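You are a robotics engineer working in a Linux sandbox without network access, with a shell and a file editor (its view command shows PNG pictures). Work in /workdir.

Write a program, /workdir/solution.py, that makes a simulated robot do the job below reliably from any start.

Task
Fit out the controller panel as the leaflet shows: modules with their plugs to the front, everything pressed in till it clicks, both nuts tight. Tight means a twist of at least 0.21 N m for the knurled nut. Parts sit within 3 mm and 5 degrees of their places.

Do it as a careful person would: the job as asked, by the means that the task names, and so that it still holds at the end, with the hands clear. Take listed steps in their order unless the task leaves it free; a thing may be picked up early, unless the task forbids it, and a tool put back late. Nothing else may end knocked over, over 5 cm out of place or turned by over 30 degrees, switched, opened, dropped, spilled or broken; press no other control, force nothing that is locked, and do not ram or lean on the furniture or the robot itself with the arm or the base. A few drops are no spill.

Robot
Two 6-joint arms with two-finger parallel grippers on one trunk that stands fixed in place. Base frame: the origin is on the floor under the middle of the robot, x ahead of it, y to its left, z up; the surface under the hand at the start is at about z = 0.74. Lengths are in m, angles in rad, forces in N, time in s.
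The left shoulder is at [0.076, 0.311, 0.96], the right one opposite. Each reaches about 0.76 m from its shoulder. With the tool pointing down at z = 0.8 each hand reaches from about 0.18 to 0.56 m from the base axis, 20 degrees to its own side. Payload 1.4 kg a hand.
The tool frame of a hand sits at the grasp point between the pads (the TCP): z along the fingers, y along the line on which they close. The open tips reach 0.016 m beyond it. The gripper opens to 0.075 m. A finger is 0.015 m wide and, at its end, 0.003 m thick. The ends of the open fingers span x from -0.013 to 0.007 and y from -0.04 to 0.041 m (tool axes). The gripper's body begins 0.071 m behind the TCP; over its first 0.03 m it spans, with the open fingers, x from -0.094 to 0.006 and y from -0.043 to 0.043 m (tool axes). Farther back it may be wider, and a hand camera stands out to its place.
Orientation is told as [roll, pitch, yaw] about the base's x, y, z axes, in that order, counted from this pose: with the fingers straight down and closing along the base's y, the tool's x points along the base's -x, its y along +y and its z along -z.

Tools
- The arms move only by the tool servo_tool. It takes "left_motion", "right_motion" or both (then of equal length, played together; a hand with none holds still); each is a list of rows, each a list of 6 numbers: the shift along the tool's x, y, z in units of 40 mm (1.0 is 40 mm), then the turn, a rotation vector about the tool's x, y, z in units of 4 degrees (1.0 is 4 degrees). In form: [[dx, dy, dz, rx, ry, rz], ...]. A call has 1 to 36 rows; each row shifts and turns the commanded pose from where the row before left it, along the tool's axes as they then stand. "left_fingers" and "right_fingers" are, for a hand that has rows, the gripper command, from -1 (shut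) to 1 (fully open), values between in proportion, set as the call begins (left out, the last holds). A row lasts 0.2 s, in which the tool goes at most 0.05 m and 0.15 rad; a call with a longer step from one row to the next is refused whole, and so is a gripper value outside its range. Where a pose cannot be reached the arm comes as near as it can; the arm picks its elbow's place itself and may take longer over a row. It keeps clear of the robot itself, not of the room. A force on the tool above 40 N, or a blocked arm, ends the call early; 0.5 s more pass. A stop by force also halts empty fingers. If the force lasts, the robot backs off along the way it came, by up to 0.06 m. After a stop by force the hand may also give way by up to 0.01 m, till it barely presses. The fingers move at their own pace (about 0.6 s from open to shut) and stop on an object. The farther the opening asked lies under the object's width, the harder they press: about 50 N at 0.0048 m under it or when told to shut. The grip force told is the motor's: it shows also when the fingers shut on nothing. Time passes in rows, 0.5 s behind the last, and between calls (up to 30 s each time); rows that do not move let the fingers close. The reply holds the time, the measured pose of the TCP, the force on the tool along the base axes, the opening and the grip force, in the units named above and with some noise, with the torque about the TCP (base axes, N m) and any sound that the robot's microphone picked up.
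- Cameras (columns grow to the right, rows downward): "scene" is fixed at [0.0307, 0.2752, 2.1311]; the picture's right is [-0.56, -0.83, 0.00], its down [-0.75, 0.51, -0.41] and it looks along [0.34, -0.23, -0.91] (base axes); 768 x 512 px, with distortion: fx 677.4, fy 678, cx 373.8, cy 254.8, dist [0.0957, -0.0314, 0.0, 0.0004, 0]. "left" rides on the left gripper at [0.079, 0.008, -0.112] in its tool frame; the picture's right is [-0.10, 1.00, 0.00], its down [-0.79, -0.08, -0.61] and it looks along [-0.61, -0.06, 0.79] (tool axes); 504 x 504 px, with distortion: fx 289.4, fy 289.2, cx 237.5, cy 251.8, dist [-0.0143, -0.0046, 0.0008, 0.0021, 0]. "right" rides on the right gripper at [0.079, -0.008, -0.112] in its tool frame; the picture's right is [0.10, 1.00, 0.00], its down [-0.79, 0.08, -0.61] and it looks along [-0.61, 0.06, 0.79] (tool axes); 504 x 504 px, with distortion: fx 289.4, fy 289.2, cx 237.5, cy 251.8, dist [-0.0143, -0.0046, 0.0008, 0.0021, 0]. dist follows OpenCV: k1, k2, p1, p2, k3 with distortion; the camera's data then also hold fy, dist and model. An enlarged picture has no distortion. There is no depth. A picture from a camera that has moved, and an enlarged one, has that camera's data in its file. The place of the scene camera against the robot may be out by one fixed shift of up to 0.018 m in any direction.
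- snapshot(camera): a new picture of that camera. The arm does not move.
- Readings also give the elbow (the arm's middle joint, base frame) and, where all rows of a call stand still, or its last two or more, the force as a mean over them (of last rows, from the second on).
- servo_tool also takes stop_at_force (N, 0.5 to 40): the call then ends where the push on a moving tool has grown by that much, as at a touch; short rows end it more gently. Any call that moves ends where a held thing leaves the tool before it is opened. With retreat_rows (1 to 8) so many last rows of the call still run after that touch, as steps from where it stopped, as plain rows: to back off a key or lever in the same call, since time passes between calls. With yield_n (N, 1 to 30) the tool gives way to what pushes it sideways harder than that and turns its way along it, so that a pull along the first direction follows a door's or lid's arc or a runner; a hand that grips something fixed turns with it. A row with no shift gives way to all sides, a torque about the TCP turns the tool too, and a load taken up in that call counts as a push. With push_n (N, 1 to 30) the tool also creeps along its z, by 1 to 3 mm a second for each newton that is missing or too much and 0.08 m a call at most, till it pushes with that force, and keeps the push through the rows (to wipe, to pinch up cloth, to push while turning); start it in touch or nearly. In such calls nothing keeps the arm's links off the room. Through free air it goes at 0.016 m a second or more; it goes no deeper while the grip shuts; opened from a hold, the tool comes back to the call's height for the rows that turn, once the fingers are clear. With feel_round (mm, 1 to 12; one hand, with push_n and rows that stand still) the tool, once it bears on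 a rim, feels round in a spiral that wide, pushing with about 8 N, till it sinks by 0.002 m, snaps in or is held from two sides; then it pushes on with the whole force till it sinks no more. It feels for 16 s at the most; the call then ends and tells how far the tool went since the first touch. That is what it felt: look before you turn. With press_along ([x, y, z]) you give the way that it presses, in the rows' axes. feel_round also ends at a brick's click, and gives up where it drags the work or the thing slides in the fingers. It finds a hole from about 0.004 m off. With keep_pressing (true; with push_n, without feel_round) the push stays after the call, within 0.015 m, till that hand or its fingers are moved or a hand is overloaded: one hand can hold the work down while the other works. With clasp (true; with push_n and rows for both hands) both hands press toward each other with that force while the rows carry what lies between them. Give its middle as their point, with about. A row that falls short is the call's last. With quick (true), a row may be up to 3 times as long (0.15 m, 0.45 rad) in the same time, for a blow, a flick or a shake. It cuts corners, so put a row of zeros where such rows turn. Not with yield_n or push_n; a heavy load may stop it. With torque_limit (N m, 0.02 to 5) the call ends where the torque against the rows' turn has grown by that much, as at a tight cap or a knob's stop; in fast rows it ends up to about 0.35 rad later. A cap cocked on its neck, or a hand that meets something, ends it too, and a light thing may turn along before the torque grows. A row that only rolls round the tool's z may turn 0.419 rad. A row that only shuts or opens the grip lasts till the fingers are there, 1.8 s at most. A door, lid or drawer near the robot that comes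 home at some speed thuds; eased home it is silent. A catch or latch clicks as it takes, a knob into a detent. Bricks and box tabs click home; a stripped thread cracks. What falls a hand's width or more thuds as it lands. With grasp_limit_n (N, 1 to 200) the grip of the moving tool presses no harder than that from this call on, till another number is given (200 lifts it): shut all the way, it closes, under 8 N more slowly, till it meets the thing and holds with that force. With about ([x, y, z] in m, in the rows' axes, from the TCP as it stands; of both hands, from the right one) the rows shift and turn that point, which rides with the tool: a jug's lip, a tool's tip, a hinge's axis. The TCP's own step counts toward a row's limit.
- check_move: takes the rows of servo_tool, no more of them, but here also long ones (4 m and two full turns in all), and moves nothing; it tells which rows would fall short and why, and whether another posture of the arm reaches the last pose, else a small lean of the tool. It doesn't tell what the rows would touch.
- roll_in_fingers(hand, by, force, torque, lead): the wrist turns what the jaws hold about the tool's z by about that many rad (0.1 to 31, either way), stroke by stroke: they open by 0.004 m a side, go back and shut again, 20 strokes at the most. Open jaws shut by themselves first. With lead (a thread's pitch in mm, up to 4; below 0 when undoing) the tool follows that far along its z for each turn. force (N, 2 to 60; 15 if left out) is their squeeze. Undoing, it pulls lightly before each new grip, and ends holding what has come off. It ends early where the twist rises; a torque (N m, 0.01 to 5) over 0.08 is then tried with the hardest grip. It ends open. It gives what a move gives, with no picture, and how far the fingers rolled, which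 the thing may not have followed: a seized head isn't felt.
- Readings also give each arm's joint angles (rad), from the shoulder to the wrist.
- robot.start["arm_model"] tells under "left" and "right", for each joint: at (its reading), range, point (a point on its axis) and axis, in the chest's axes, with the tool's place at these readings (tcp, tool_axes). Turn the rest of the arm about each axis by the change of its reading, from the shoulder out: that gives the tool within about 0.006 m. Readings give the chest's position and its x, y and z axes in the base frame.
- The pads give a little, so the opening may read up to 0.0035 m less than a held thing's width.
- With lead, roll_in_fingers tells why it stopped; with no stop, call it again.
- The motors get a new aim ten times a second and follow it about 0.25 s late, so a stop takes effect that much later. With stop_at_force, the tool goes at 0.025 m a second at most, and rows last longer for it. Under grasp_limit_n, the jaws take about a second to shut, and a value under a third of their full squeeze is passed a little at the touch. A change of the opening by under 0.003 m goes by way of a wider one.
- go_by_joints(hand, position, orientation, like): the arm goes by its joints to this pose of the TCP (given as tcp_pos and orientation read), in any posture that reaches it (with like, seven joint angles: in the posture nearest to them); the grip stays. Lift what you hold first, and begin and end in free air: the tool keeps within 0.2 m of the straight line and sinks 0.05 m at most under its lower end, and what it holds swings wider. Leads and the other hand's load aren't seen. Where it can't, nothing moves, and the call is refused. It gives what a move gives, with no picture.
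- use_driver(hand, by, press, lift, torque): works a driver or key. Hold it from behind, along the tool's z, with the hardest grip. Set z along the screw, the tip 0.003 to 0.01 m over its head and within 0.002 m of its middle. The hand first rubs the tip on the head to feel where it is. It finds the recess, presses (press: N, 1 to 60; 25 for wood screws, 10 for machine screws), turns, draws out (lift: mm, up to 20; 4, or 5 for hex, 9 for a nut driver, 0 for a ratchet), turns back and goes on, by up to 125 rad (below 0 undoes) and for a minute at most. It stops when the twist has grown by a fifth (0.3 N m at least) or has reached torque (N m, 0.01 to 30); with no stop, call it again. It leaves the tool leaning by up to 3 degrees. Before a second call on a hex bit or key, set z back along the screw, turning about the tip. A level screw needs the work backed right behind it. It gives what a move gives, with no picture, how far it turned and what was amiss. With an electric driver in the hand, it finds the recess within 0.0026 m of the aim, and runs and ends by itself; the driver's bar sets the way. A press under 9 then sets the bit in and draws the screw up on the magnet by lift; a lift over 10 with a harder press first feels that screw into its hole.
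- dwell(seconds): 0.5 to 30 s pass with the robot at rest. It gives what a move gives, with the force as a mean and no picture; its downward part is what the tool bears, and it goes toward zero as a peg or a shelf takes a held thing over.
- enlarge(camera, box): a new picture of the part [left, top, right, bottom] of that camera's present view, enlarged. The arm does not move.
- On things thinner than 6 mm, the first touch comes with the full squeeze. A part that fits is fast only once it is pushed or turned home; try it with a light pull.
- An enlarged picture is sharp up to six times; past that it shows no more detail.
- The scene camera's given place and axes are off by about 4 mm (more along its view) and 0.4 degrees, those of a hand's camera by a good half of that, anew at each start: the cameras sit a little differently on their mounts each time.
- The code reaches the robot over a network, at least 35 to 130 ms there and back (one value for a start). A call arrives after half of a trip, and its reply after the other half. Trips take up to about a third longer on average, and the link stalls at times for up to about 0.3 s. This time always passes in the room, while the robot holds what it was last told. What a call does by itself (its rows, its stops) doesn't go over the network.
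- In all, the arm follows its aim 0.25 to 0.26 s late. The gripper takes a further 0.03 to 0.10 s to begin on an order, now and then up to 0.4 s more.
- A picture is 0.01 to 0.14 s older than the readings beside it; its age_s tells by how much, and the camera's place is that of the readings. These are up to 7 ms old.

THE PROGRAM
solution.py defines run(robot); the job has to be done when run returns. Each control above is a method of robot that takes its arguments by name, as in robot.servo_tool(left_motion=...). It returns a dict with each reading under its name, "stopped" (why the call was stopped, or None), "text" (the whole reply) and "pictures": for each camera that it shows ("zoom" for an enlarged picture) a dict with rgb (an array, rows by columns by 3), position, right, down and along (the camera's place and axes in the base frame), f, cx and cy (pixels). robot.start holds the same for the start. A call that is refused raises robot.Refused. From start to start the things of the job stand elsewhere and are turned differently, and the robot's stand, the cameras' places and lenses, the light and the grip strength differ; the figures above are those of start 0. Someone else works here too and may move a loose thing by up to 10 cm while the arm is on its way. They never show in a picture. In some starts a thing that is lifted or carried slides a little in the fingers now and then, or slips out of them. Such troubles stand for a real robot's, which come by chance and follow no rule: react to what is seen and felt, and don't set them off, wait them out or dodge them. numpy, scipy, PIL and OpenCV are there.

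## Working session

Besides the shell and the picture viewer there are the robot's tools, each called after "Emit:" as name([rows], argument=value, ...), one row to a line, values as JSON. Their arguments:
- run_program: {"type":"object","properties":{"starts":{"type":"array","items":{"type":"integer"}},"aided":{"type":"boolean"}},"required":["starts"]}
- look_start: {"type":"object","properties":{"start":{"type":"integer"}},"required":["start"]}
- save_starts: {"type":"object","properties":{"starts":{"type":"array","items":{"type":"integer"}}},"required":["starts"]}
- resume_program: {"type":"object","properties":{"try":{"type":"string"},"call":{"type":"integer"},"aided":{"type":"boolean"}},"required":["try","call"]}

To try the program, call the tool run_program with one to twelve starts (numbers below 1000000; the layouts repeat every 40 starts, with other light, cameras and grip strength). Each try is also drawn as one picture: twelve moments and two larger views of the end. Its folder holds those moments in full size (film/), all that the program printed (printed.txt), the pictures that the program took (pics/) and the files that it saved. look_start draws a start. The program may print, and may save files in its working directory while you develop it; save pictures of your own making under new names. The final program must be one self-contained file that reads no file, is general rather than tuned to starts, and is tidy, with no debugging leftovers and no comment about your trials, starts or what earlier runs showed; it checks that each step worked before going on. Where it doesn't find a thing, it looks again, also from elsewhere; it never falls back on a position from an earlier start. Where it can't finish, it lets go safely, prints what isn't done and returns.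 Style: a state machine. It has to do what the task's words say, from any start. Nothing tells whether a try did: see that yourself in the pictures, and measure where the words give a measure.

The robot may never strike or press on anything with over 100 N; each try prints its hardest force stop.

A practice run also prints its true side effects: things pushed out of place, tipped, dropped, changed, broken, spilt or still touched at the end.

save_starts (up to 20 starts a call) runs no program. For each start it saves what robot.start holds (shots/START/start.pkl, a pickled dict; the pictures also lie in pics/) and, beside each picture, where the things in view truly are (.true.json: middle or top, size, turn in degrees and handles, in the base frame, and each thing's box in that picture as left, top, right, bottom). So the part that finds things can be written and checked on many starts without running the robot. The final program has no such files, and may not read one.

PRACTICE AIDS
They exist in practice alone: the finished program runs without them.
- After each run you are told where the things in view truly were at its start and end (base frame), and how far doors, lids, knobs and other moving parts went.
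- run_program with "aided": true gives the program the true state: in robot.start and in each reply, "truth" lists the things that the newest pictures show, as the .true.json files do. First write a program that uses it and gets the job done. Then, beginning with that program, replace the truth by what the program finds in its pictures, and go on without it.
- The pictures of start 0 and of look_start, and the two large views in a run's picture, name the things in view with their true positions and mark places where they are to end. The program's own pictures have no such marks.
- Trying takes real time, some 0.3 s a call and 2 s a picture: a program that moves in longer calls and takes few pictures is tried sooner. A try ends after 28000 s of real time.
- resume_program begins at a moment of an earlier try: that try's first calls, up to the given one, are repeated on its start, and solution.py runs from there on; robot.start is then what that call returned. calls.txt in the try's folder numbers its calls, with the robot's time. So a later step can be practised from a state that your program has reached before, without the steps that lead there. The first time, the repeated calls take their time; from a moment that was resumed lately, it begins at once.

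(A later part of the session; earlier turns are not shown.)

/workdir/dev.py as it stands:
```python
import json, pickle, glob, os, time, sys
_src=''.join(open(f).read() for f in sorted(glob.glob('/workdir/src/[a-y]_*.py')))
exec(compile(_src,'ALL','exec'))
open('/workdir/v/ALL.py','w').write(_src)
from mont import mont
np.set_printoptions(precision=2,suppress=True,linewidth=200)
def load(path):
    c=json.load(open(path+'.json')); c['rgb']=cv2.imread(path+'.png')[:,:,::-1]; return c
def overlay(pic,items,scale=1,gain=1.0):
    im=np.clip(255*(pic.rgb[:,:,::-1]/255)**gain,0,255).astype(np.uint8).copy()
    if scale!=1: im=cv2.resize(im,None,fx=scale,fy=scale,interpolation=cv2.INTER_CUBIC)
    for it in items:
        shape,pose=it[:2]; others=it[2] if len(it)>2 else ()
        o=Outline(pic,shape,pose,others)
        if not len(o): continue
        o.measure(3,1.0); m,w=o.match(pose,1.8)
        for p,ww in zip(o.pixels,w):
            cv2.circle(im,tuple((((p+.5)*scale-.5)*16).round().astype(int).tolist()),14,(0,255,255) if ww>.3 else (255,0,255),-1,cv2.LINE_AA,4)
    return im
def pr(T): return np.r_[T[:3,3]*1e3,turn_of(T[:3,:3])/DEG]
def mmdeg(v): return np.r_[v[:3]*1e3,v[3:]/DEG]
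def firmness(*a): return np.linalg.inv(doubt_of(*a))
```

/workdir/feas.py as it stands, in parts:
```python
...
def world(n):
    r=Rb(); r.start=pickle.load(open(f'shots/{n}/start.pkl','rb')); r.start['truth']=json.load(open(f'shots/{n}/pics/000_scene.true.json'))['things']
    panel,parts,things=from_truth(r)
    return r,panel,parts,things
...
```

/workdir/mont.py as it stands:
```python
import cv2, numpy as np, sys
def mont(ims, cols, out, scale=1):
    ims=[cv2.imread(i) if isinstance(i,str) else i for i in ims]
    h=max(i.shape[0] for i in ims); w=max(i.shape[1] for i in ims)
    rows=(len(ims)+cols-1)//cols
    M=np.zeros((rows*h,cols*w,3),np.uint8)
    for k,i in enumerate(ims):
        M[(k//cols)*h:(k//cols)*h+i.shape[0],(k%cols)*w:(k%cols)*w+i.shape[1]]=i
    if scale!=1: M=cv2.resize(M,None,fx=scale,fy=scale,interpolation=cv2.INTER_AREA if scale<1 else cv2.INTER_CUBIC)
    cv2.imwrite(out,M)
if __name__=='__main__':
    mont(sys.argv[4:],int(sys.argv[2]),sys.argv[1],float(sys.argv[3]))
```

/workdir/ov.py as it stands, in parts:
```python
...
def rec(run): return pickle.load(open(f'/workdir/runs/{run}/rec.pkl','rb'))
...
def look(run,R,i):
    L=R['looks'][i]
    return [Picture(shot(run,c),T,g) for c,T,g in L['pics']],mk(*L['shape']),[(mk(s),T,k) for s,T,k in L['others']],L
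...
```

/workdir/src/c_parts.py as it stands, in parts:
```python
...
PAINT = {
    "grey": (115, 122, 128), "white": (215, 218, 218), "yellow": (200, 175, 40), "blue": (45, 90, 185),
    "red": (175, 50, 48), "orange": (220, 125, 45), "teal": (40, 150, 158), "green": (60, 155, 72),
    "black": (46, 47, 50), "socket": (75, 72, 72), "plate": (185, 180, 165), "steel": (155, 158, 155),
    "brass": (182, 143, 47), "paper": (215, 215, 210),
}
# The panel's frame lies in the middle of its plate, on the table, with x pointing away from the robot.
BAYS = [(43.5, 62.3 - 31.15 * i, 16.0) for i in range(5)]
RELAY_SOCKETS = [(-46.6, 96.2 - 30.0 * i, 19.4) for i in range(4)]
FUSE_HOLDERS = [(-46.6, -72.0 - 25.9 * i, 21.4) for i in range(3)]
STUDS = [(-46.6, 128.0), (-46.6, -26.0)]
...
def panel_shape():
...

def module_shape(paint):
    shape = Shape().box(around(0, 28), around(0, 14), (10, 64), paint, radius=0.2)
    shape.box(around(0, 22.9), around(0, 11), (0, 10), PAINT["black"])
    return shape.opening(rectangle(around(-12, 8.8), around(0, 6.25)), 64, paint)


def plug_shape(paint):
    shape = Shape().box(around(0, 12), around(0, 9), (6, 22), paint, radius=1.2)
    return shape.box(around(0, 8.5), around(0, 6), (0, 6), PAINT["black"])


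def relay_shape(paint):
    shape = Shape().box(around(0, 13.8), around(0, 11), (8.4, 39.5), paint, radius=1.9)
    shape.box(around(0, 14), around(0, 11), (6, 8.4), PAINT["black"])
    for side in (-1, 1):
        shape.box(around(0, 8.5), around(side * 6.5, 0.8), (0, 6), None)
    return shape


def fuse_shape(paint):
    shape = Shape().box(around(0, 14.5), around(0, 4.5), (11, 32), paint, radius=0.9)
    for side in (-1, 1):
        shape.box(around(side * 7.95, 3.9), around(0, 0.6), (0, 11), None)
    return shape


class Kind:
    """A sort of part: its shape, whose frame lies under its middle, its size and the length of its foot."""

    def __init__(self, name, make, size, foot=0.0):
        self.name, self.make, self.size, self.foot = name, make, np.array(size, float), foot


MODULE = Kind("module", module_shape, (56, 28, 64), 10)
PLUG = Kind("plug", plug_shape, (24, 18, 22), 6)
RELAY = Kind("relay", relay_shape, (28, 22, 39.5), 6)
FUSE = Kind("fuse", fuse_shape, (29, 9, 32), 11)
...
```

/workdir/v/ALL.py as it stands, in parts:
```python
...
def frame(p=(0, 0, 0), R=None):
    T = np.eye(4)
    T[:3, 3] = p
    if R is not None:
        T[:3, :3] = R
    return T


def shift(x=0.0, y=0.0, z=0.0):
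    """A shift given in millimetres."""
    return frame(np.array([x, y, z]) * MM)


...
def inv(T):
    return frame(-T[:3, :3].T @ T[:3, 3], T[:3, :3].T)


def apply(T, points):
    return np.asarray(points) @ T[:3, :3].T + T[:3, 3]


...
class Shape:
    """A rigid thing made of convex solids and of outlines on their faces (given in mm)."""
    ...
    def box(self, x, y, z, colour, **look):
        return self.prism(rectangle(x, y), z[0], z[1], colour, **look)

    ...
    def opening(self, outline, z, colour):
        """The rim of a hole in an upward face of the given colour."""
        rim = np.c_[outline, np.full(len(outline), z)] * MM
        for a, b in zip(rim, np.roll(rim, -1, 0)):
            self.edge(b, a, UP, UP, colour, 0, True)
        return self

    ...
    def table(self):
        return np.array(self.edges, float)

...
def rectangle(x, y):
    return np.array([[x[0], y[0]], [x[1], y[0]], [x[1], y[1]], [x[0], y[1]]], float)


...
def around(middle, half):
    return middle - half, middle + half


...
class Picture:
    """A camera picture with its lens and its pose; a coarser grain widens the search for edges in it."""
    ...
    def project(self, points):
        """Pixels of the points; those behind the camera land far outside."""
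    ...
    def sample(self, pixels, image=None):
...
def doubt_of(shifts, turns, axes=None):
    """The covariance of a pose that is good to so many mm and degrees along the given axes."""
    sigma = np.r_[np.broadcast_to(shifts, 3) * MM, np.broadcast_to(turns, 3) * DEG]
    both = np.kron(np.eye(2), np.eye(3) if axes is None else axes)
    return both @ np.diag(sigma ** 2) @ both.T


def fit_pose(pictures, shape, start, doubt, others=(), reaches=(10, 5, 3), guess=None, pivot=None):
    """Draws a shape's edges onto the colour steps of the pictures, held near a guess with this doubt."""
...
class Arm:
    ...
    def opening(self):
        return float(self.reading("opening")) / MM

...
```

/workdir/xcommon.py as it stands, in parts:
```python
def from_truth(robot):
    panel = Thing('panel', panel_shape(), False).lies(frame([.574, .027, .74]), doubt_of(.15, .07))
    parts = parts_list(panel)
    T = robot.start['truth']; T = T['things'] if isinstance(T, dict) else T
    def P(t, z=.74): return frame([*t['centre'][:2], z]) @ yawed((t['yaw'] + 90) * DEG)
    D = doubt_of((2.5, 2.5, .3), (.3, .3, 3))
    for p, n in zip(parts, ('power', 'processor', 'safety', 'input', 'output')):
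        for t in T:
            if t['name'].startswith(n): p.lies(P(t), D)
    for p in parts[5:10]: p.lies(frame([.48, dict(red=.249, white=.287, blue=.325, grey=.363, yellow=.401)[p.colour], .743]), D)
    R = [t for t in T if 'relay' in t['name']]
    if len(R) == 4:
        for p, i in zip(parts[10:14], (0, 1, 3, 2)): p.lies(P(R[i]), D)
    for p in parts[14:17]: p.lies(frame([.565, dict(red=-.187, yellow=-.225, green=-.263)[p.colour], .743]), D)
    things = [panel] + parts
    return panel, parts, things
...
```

View /workdir/v/b.png

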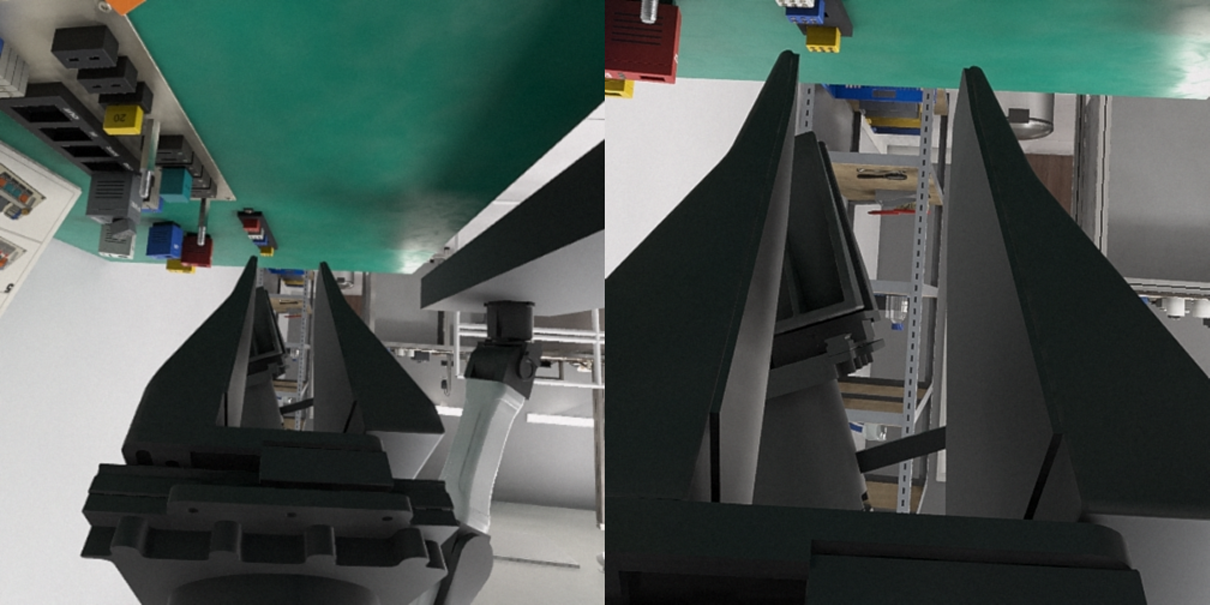

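View /workdir/v/a.png

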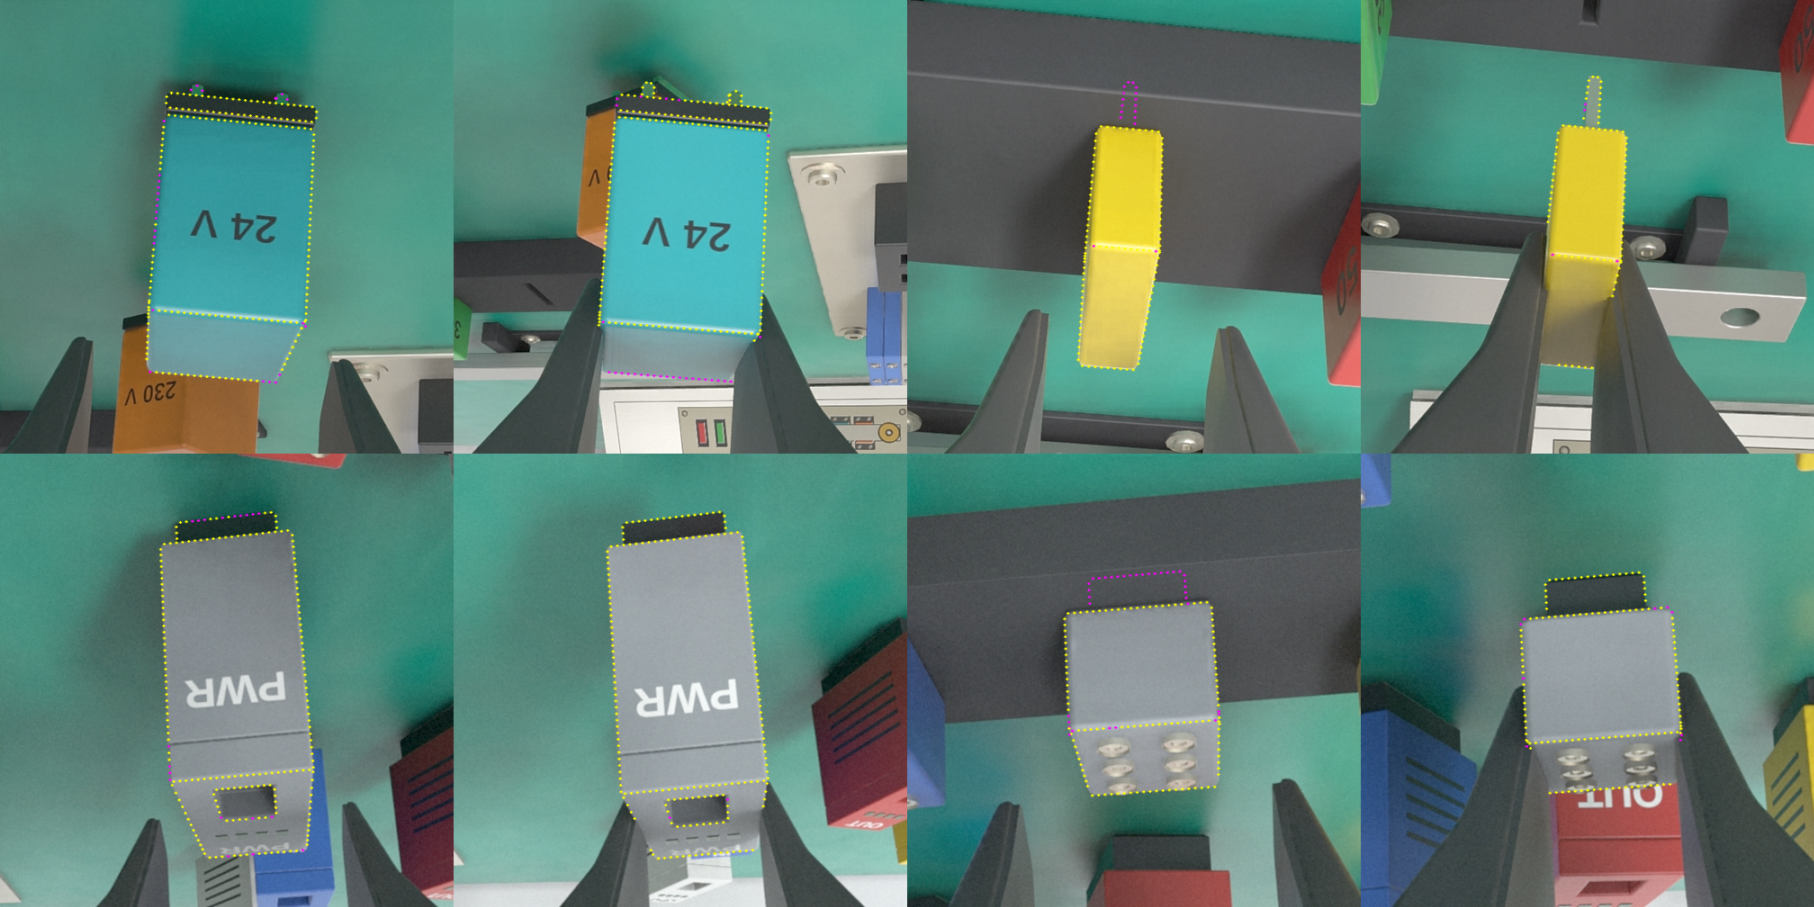

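```bash
cd /workdir && python - <<'E'
s=open('src/c_parts.py').read()
a=s.index('def module_shape');b=s.index('class Kind')
s=s[:a]+'''def module_shape(paint):
    shape = Shape().box(around(0, 28), around(0, 14), (10, 64), paint, radius=1.0)
    shape.box(around(0, 22), around(0, 11), (0, 10), PAINT["black"])
    return shape.opening(rectangle(around(-12.6, 9.6), around(0, 6.25)), 64, paint)


def plug_shape(paint):
    shape = Shape().box(around(0, 12), around(0, 9), (6, 22), paint, radius=1.6)
    return shape.box(around(0, 8), around(0, 6), (0, 6), PAINT["black"])


def relay_shape(paint):
    shape = Shape().box(around(0, 13.8), around(0, 11), (8.4, 40), paint, radius=2.0)
    shape.box(around(0, 14), around(0, 11), (6, 8.4), PAINT["black"])
    for side in (-1, 1):
        shape.box(around(0, 8), around(side * 6.5, 0.8), (0, 6), None)
    return shape


def fuse_shape(paint):
    shape = Shape().box(around(0, 14.5), around(0, 4.5), (11, 32), paint, radius=1.1)
    for side in (-1, 1):
        shape.box(around(side * 7.9, 3.9), around(0, 0.8), (0, 11), None)
    return shape


'''+s[b:]
s=s.replace("(28, 22, 39.5), 6)","(28, 22, 40), 6)").replace("62.3 - 31.15 * i","62.0 - 31.0 * i").replace("96.2 - 30.0 * i","96.0 - 30.0 * i").replace("25.9 * i","26.0 * i")
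open('src/c_parts.py','w').write(s)
E
sed -i 's/frame(\[.574, .027, .74\])/frame([.574, .030, .74])/' xcommon.py
cat > tb.py <<'E'
"""bias of in-hand part fits against the truth, camera pose from the panel fit"""
from ov import *
PS=panel_shape();P0=frame([.574,.030,.74])
K={'relay':(RELAY,'relay'),'fuse':(FUSE,'fuse'),'module':(MODULE,'module'),'plug':(PLUG,'terminal plug')}
out={k:[] for k in K}
for run in sys.argv[1:]:
    R=rec(run);by={}
    for i,L in enumerate(R['looks']): by.setdefault(L['pics'][0][0],[]).append(i)
    for call,idx in by.items():
        names=[R['looks'][i]['name'] for i in idx]
        tr=R['rec'][call-1][2].get('truth')
        if len(idx)<2 or not tr or R['looks'][idx[0]]['score']<.8: continue
        tr=tr['things'] if isinstance(tr,dict) else tr
        pics,S,O,L=look(run,R,idx[0])
        if names[0]=='panel':
            f=fit_pose(pics,PS,L['pose'],doubt_of(2,.6),O,pivot=L['pivot']);fix=P0@inv(f.pose)
        elif 'module' in names[0]:
            f=fit_pose(pics,MODULE.make(S.table[0,12:15]),L['pose'],doubt_of(2,.6),O,pivot=L['pivot']);fix=P0@shift(43.5,62,7)@inv(f.pose)
        else: continue
        pics,S,O,L=look(run,R,idx[-1]);k=L['name'].split()[-1];kind,tn=K[k]
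        if L['score']<.8: continue
        g=fit_pose(pics,kind.make(S.table[0,12:15]),L['pose'],doubt_of(3,.5),O,pivot=L['pivot'])
        c=apply(fix@g.pose,[0,0,kind.size[2]/2e3])
        t=min((np.array(t['centre']) for t in tr if tn in t['name']),key=lambda t:np.linalg.norm(t-c),default=None)
        if t is not None and np.linalg.norm(t-c)<.008: out[k].append(np.r_[(c-t)*1e3,g.score])
    for k,v in out.items():
        if v: print(run,k,len(v),np.mean(v,0),np.std(v,0)[:3])
        out[k]=[]
E
python tb.py 009_start0 009_start3 009_start6 009_start10
```

```text
009_start0 relay 16 [ 0.39  0.02 -0.2   0.9 ] [0.52 0.24 0.4 ]
009_start0 fuse 16 [ 0.04 -0.15  0.46  0.99] [0.53 0.42 0.57]
009_start0 module 17 [-0.02  0.05 -0.42  0.97] [0.32 0.59 0.29]
009_start0 plug 18 [-1.21  0.83  0.06  0.91] [0.44 0.89 0.4 ]
009_start3 relay 18 [ 0.27  0.09 -0.22  0.91] [0.29 0.41 0.37]
009_start3 fuse 17 [-0.15 -0.11  0.5   0.98] [0.54 0.93 0.51]
009_start3 module 18 [ 0.03 -0.16 -0.44  0.99] [0.44 0.58 0.38]
009_start3 plug 19 [-1.25  1.12  0.07  0.96] [0.32 0.89 0.53]
009_start6 relay 19 [ 0.56  0.14 -0.2   0.9 ] [0.26 0.26 0.52]
009_start6 fuse 16 [-0.26 -0.24  0.5   0.97] [0.28 0.44 0.34]
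009_start6 module 17 [ 0.05 -0.09 -0.69  0.99] [0.36 0.8  0.19]
009_start6 plug 17 [-1.03  0.1  -0.52  0.96] [0.68 0.44 0.98]
009_start10 relay 18 [ 0.15  0.07 -0.    0.88] [0.29 0.41 0.36]
009_start10 fuse 16 [-0.31 -0.06  0.56  0.97] [0.34 0.38 0.44]
009_start10 module 17 [ 0.04 -0.07 -0.39  0.99] [0.43 0.75 0.37]
009_start10 plug 18 [-0.64  0.87 -0.39  0.96] [0.92 0.92 0.73]
```

```bash
cd /workdir && python - <<'E'
from ov import *
for s in (0,3,6,10):
    R=rec(f'009_start{s}');o=[];m=[]
    for n,k,r in R['rec']:
        tr=r.get('truth')
        if not tr: continue
        tr=tr['things'] if isinstance(tr,dict) else tr
        for t in tr:
            if 'plug' in t['name'] and t['centre'][0]>.59 and t['centre'][2]<.824: o.append(f"{t['centre'][0]*1e3:.0f}/{t['centre'][1]*1e3:.0f}/{t['centre'][2]*1e3:.0f}t{t['tilt']}")
    print(s,' '.join(o))
E
```

```text
0 609/88/822t1 609/88/822t1 609/88/822t1 609/88/822t1 609/88/822t1 610/88/822t1 608/90/822t1 608/90/822t1 608/90/822t1 607/89/822t1 607/89/822t1 607/89/821t1 605/89/821t1 605/89/821t1 605/89/819t1 606/92/821t1 606/92/821t1 606/92/821t1 606/91/821t1 606/91/821t1 607/91/821t1 607/91/822t1 607/91/821t1 607/91/821t1 606/92/821t1 606/92/821t1 607/92/821t1 606/91/821t0 606/91/821t0 606/91/820t0 608/92/822t1 608/92/822t1 609/92/822t1 606/91/821t1 606/91/821t1 607/91/820t1 607/91/821t0 607/91/821t0 606/91/821t1 606/90/821t1 606/90/821t1 606/91/820t1 607/91/822t1 607/91/822t1 607/91/821t1 607/91/821t1 607/91/821t1 607/91/821t1 607/91/821t1 607/91/821t1 603/91/820t21 603/91/820t21 603/91/820t21 603/91/820t21 603/91/820t21 603/91/820t21 603/91/820t21 603/91/820t21 603/91/820t21 603/91/820t21
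3 607/88/822t0 607/88/822t0 607/88/822t0 609/88/822t0 609/88/822t0 609/88/822t0 609/88/822t0 609/88/822t0 609/89/822t1 608/88/822t1 608/88/822t1 608/88/822t1 605/90/821t1 605/90/821t1 605/92/819t1 607/91/821t1 607/91/821t1 607/92/821t1 605/91/820t0 605/91/820t0 605/91/819t0 604/91/821t0 604/91/821t0 604/91/821t0 606/91/821t0 606/91/821t0 606/91/821t0 606/91/821t1 606/91/821t1 606/91/820t1 606/91/821t1 606/91/821t1 606/91/821t1 606/91/821t1 606/91/821t1 606/91/821t1 606/91/821t1 606/91/821t1 606/91/821t1 606/90/821t1 606/90/821t1 606/91/821t1 607/91/821t1 607/91/821t1 607/91/821t1 606/91/821t1 606/91/821t1 606/91/821t1 606/91/821t1 606/91/821t1 603/91/820t20 603/91/820t20 603/91/820t20 603/91/820t20 603/91/820t20 603/91/820t20 603/91/820t20 603/91/820t20 603/91/820t20 603/91/820t20
6 609/88/822t2 609/88/822t2 610/88/822t2 607/91/821t0 607/91/821t0 607/92/820t0 610/91/822t1 610/91/822t1 610/91/822t1 610/90/822t1 610/90/822t1 610/90/822t1 605/91/819t1 605/91/819t1 605/91/819t1 605/92/820t1 605/92/820t1 605/92/819t1 606/92/822t1 606/92/822t1 607/92/821t1 604/92/821t1 604/92/821t1 604/92/818t0 605/92/819t0 605/92/819t0 603/92/817t0 605/92/816t1 605/92/816t1 605/92/816t1 605/92/816t1 605/92/816t1 605/92/816t1 605/92/816t2 605/92/816t2 605/92/816t2 605/92/816t2 605/92/816t2 605/92/816t2 606/92/816t3 606/92/816t3 606/92/816t3 606/92/816t3 606/92/816t3 606/92/816t3 606/92/816t3 606/92/816t3 606/92/816t3 606/92/816t3
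10 609/90/822t1 609/90/822t1 610/90/822t1 608/88/822t0 608/88/822t0 609/88/822t1 608/88/822t1 608/88/822t1 608/88/822t1 607/90/821t1 607/90/821t1 607/91/821t1 607/90/821t1 607/90/821t1 607/91/821t1 606/91/821t1 606/91/821t1 606/91/821t1 606/91/821t1 606/91/821t1 606/92/819t1 607/91/821t1 607/91/821t1 607/91/821t1 606/90/821t1 606/90/821t1 606/90/820t1 605/91/821t1 605/91/821t1 605/91/816t1 605/91/816t1 605/91/816t1 605/91/816t2 605/91/816t2 605/91/816t2 605/91/816t2 605/91/816t2 605/91/816t2 605/91/816t2 605/91/816t2 605/91/816t2 605/91/816t2 605/92/816t1 605/93/817t3 605/93/817t3 605/93/817t3 605/93/817t3 605/93/817t3 605/93/817t3 605/93/817t3 605/93/817t3 605/93/817t3
```

```bash
cd /workdir && python - <<'E'
from dev import *
ims=[]
for n in range(20):
    p=Picture(load(f'shots/{n}/pics/000_scene'))
    T=json.load(open(f'shots/{n}/pics/000_scene.true.json'))['things'];b=[t for t in T if 'bar' in t['name']]
    x=np.arange(.86,.46,-.00125);y=np.arange(-.03,-.45,-.00125)
    G=np.stack(list(np.meshgrid(x,y,indexing='ij'))+[np.full((len(x),len(y)),.75)],-1)
    im=(255*(p.sample(p.project(G))[:,:,::-1]/255)**.7).astype(np.uint8).copy()
    t=f"{n}: "+(f"{b[0]['centre'][0]:.3f} {b[0]['centre'][1]:.3f} {b[0]['centre'][2]:.3f} y{b[0]['yaw']+90:.0f} t{b[0]['tilt']}" if b else '-')
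    cv2.putText(im,t,(3,312),0,.48,(255,255,255),1,cv2.LINE_AA);ims.append(im)
mont(ims,5,'v/a.png')
E
```

```text
(no output)
```

View /workdir/v/a.png

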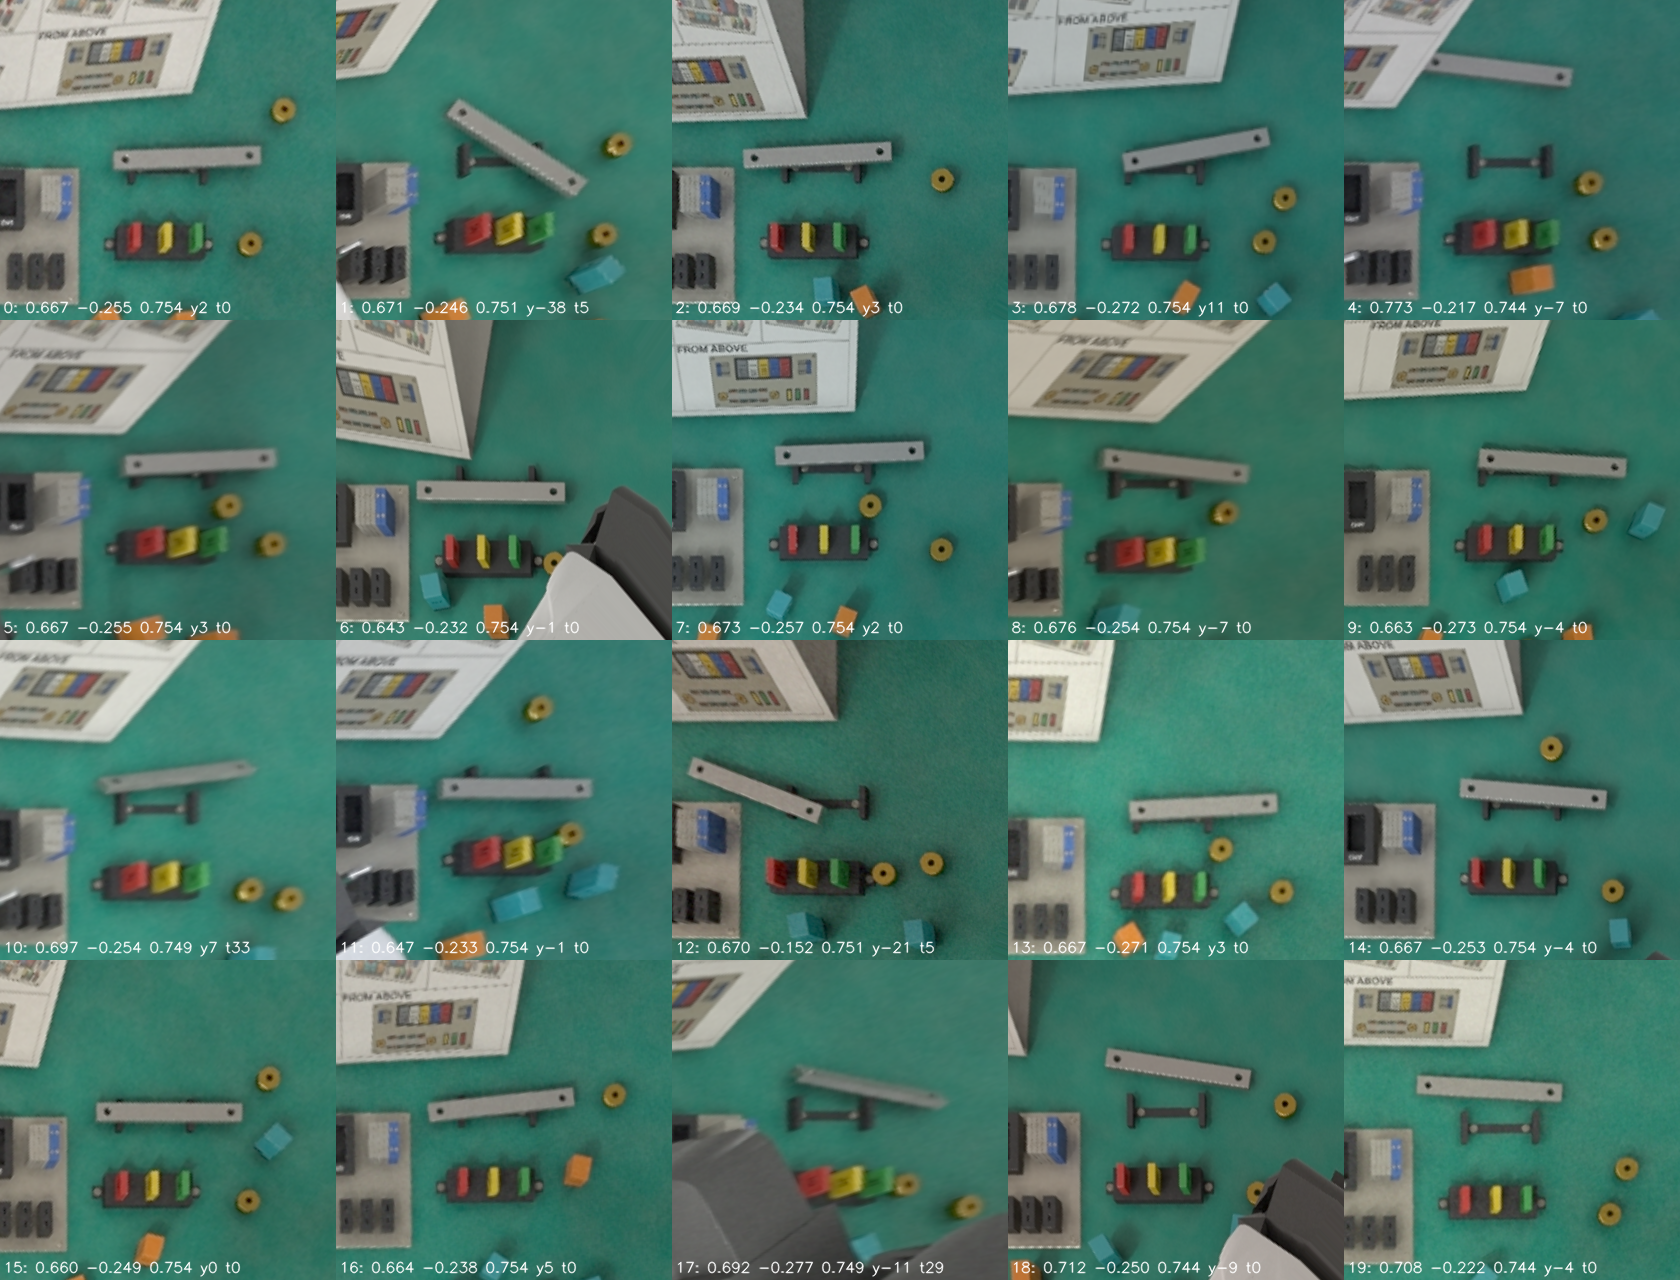

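```bash
cd /workdir && python - <<'E'
from dev import *
ims=[]
for n in (1,4,6,13,3,18):
    p=Picture(load(f'shots/{n}/pics/000_scene'))
    c=p.project(np.array([.74,-.03,.82]));x,y=int(c[0]),int(c[1])
    im=cv2.copyMakeBorder(p.rgb[:,:,::-1].astype(np.uint8),200,200,200,200,0)[y+200-125:y+200+125,x+200-150:x+200+150]
    im=cv2.resize(im,None,fx=2,fy=2,interpolation=cv2.INTER_CUBIC);cv2.putText(im,f'{n} {p.eye}',(3,20),0,.6,(0,255,255),2);ims.append(im)
mont(ims,3,'v/a.png',.9)
E
```

```text
(no output)
```

```bash
cd /workdir && ls && wc -l src/*.py *.py
```

```text
an2.py
an3.py
an4.py
ana1.py
ba0.py
ba1.py
ba2.py
ba3.py
bal.py
build.py
dev.py
devtail.py
fake.py
feas.py
fing0.py
fing1.py
kin.py
lib0.py
lib1.py
mont.py
ov.py
pics
plot.py
pm0.py
pm1.py
pm2.py
pm3.py
runs
shots
sid.py
sid2.py
solution.py
src
start0
t1.py
tb.py
v
x1.py
x2.py
xcommon.py
    92 src/a_geo.py
   361 src/b_vis.py
   158 src/c_parts.py
   223 src/d_arm.py
   111 src/e_hand.py
    14 an2.py
    15 an3.py
    20 an4.py
    20 ana1.py
    36 ba0.py
    45 ba1.py
    13 ba2.py
    24 ba3.py
    41 bal.py
     4 build.py
    22 dev.py
    50 devtail.py
    33 fake.py
    23 feas.py
    26 fing0.py
    50 fing1.py
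    39 kin.py
    18 lib0.py
    65 lib1.py
    12 mont.py
    28 ov.py
    17 plot.py
     7 pm0.py
    47 pm1.py
    23 pm2.py
    31 pm3.py
    31 sid.py
    37 sid2.py
  1140 solution.py
    12 t1.py
    28 tb.py
    17 x1.py
    69 x2.py
    70 xcommon.py
  3072 total
```

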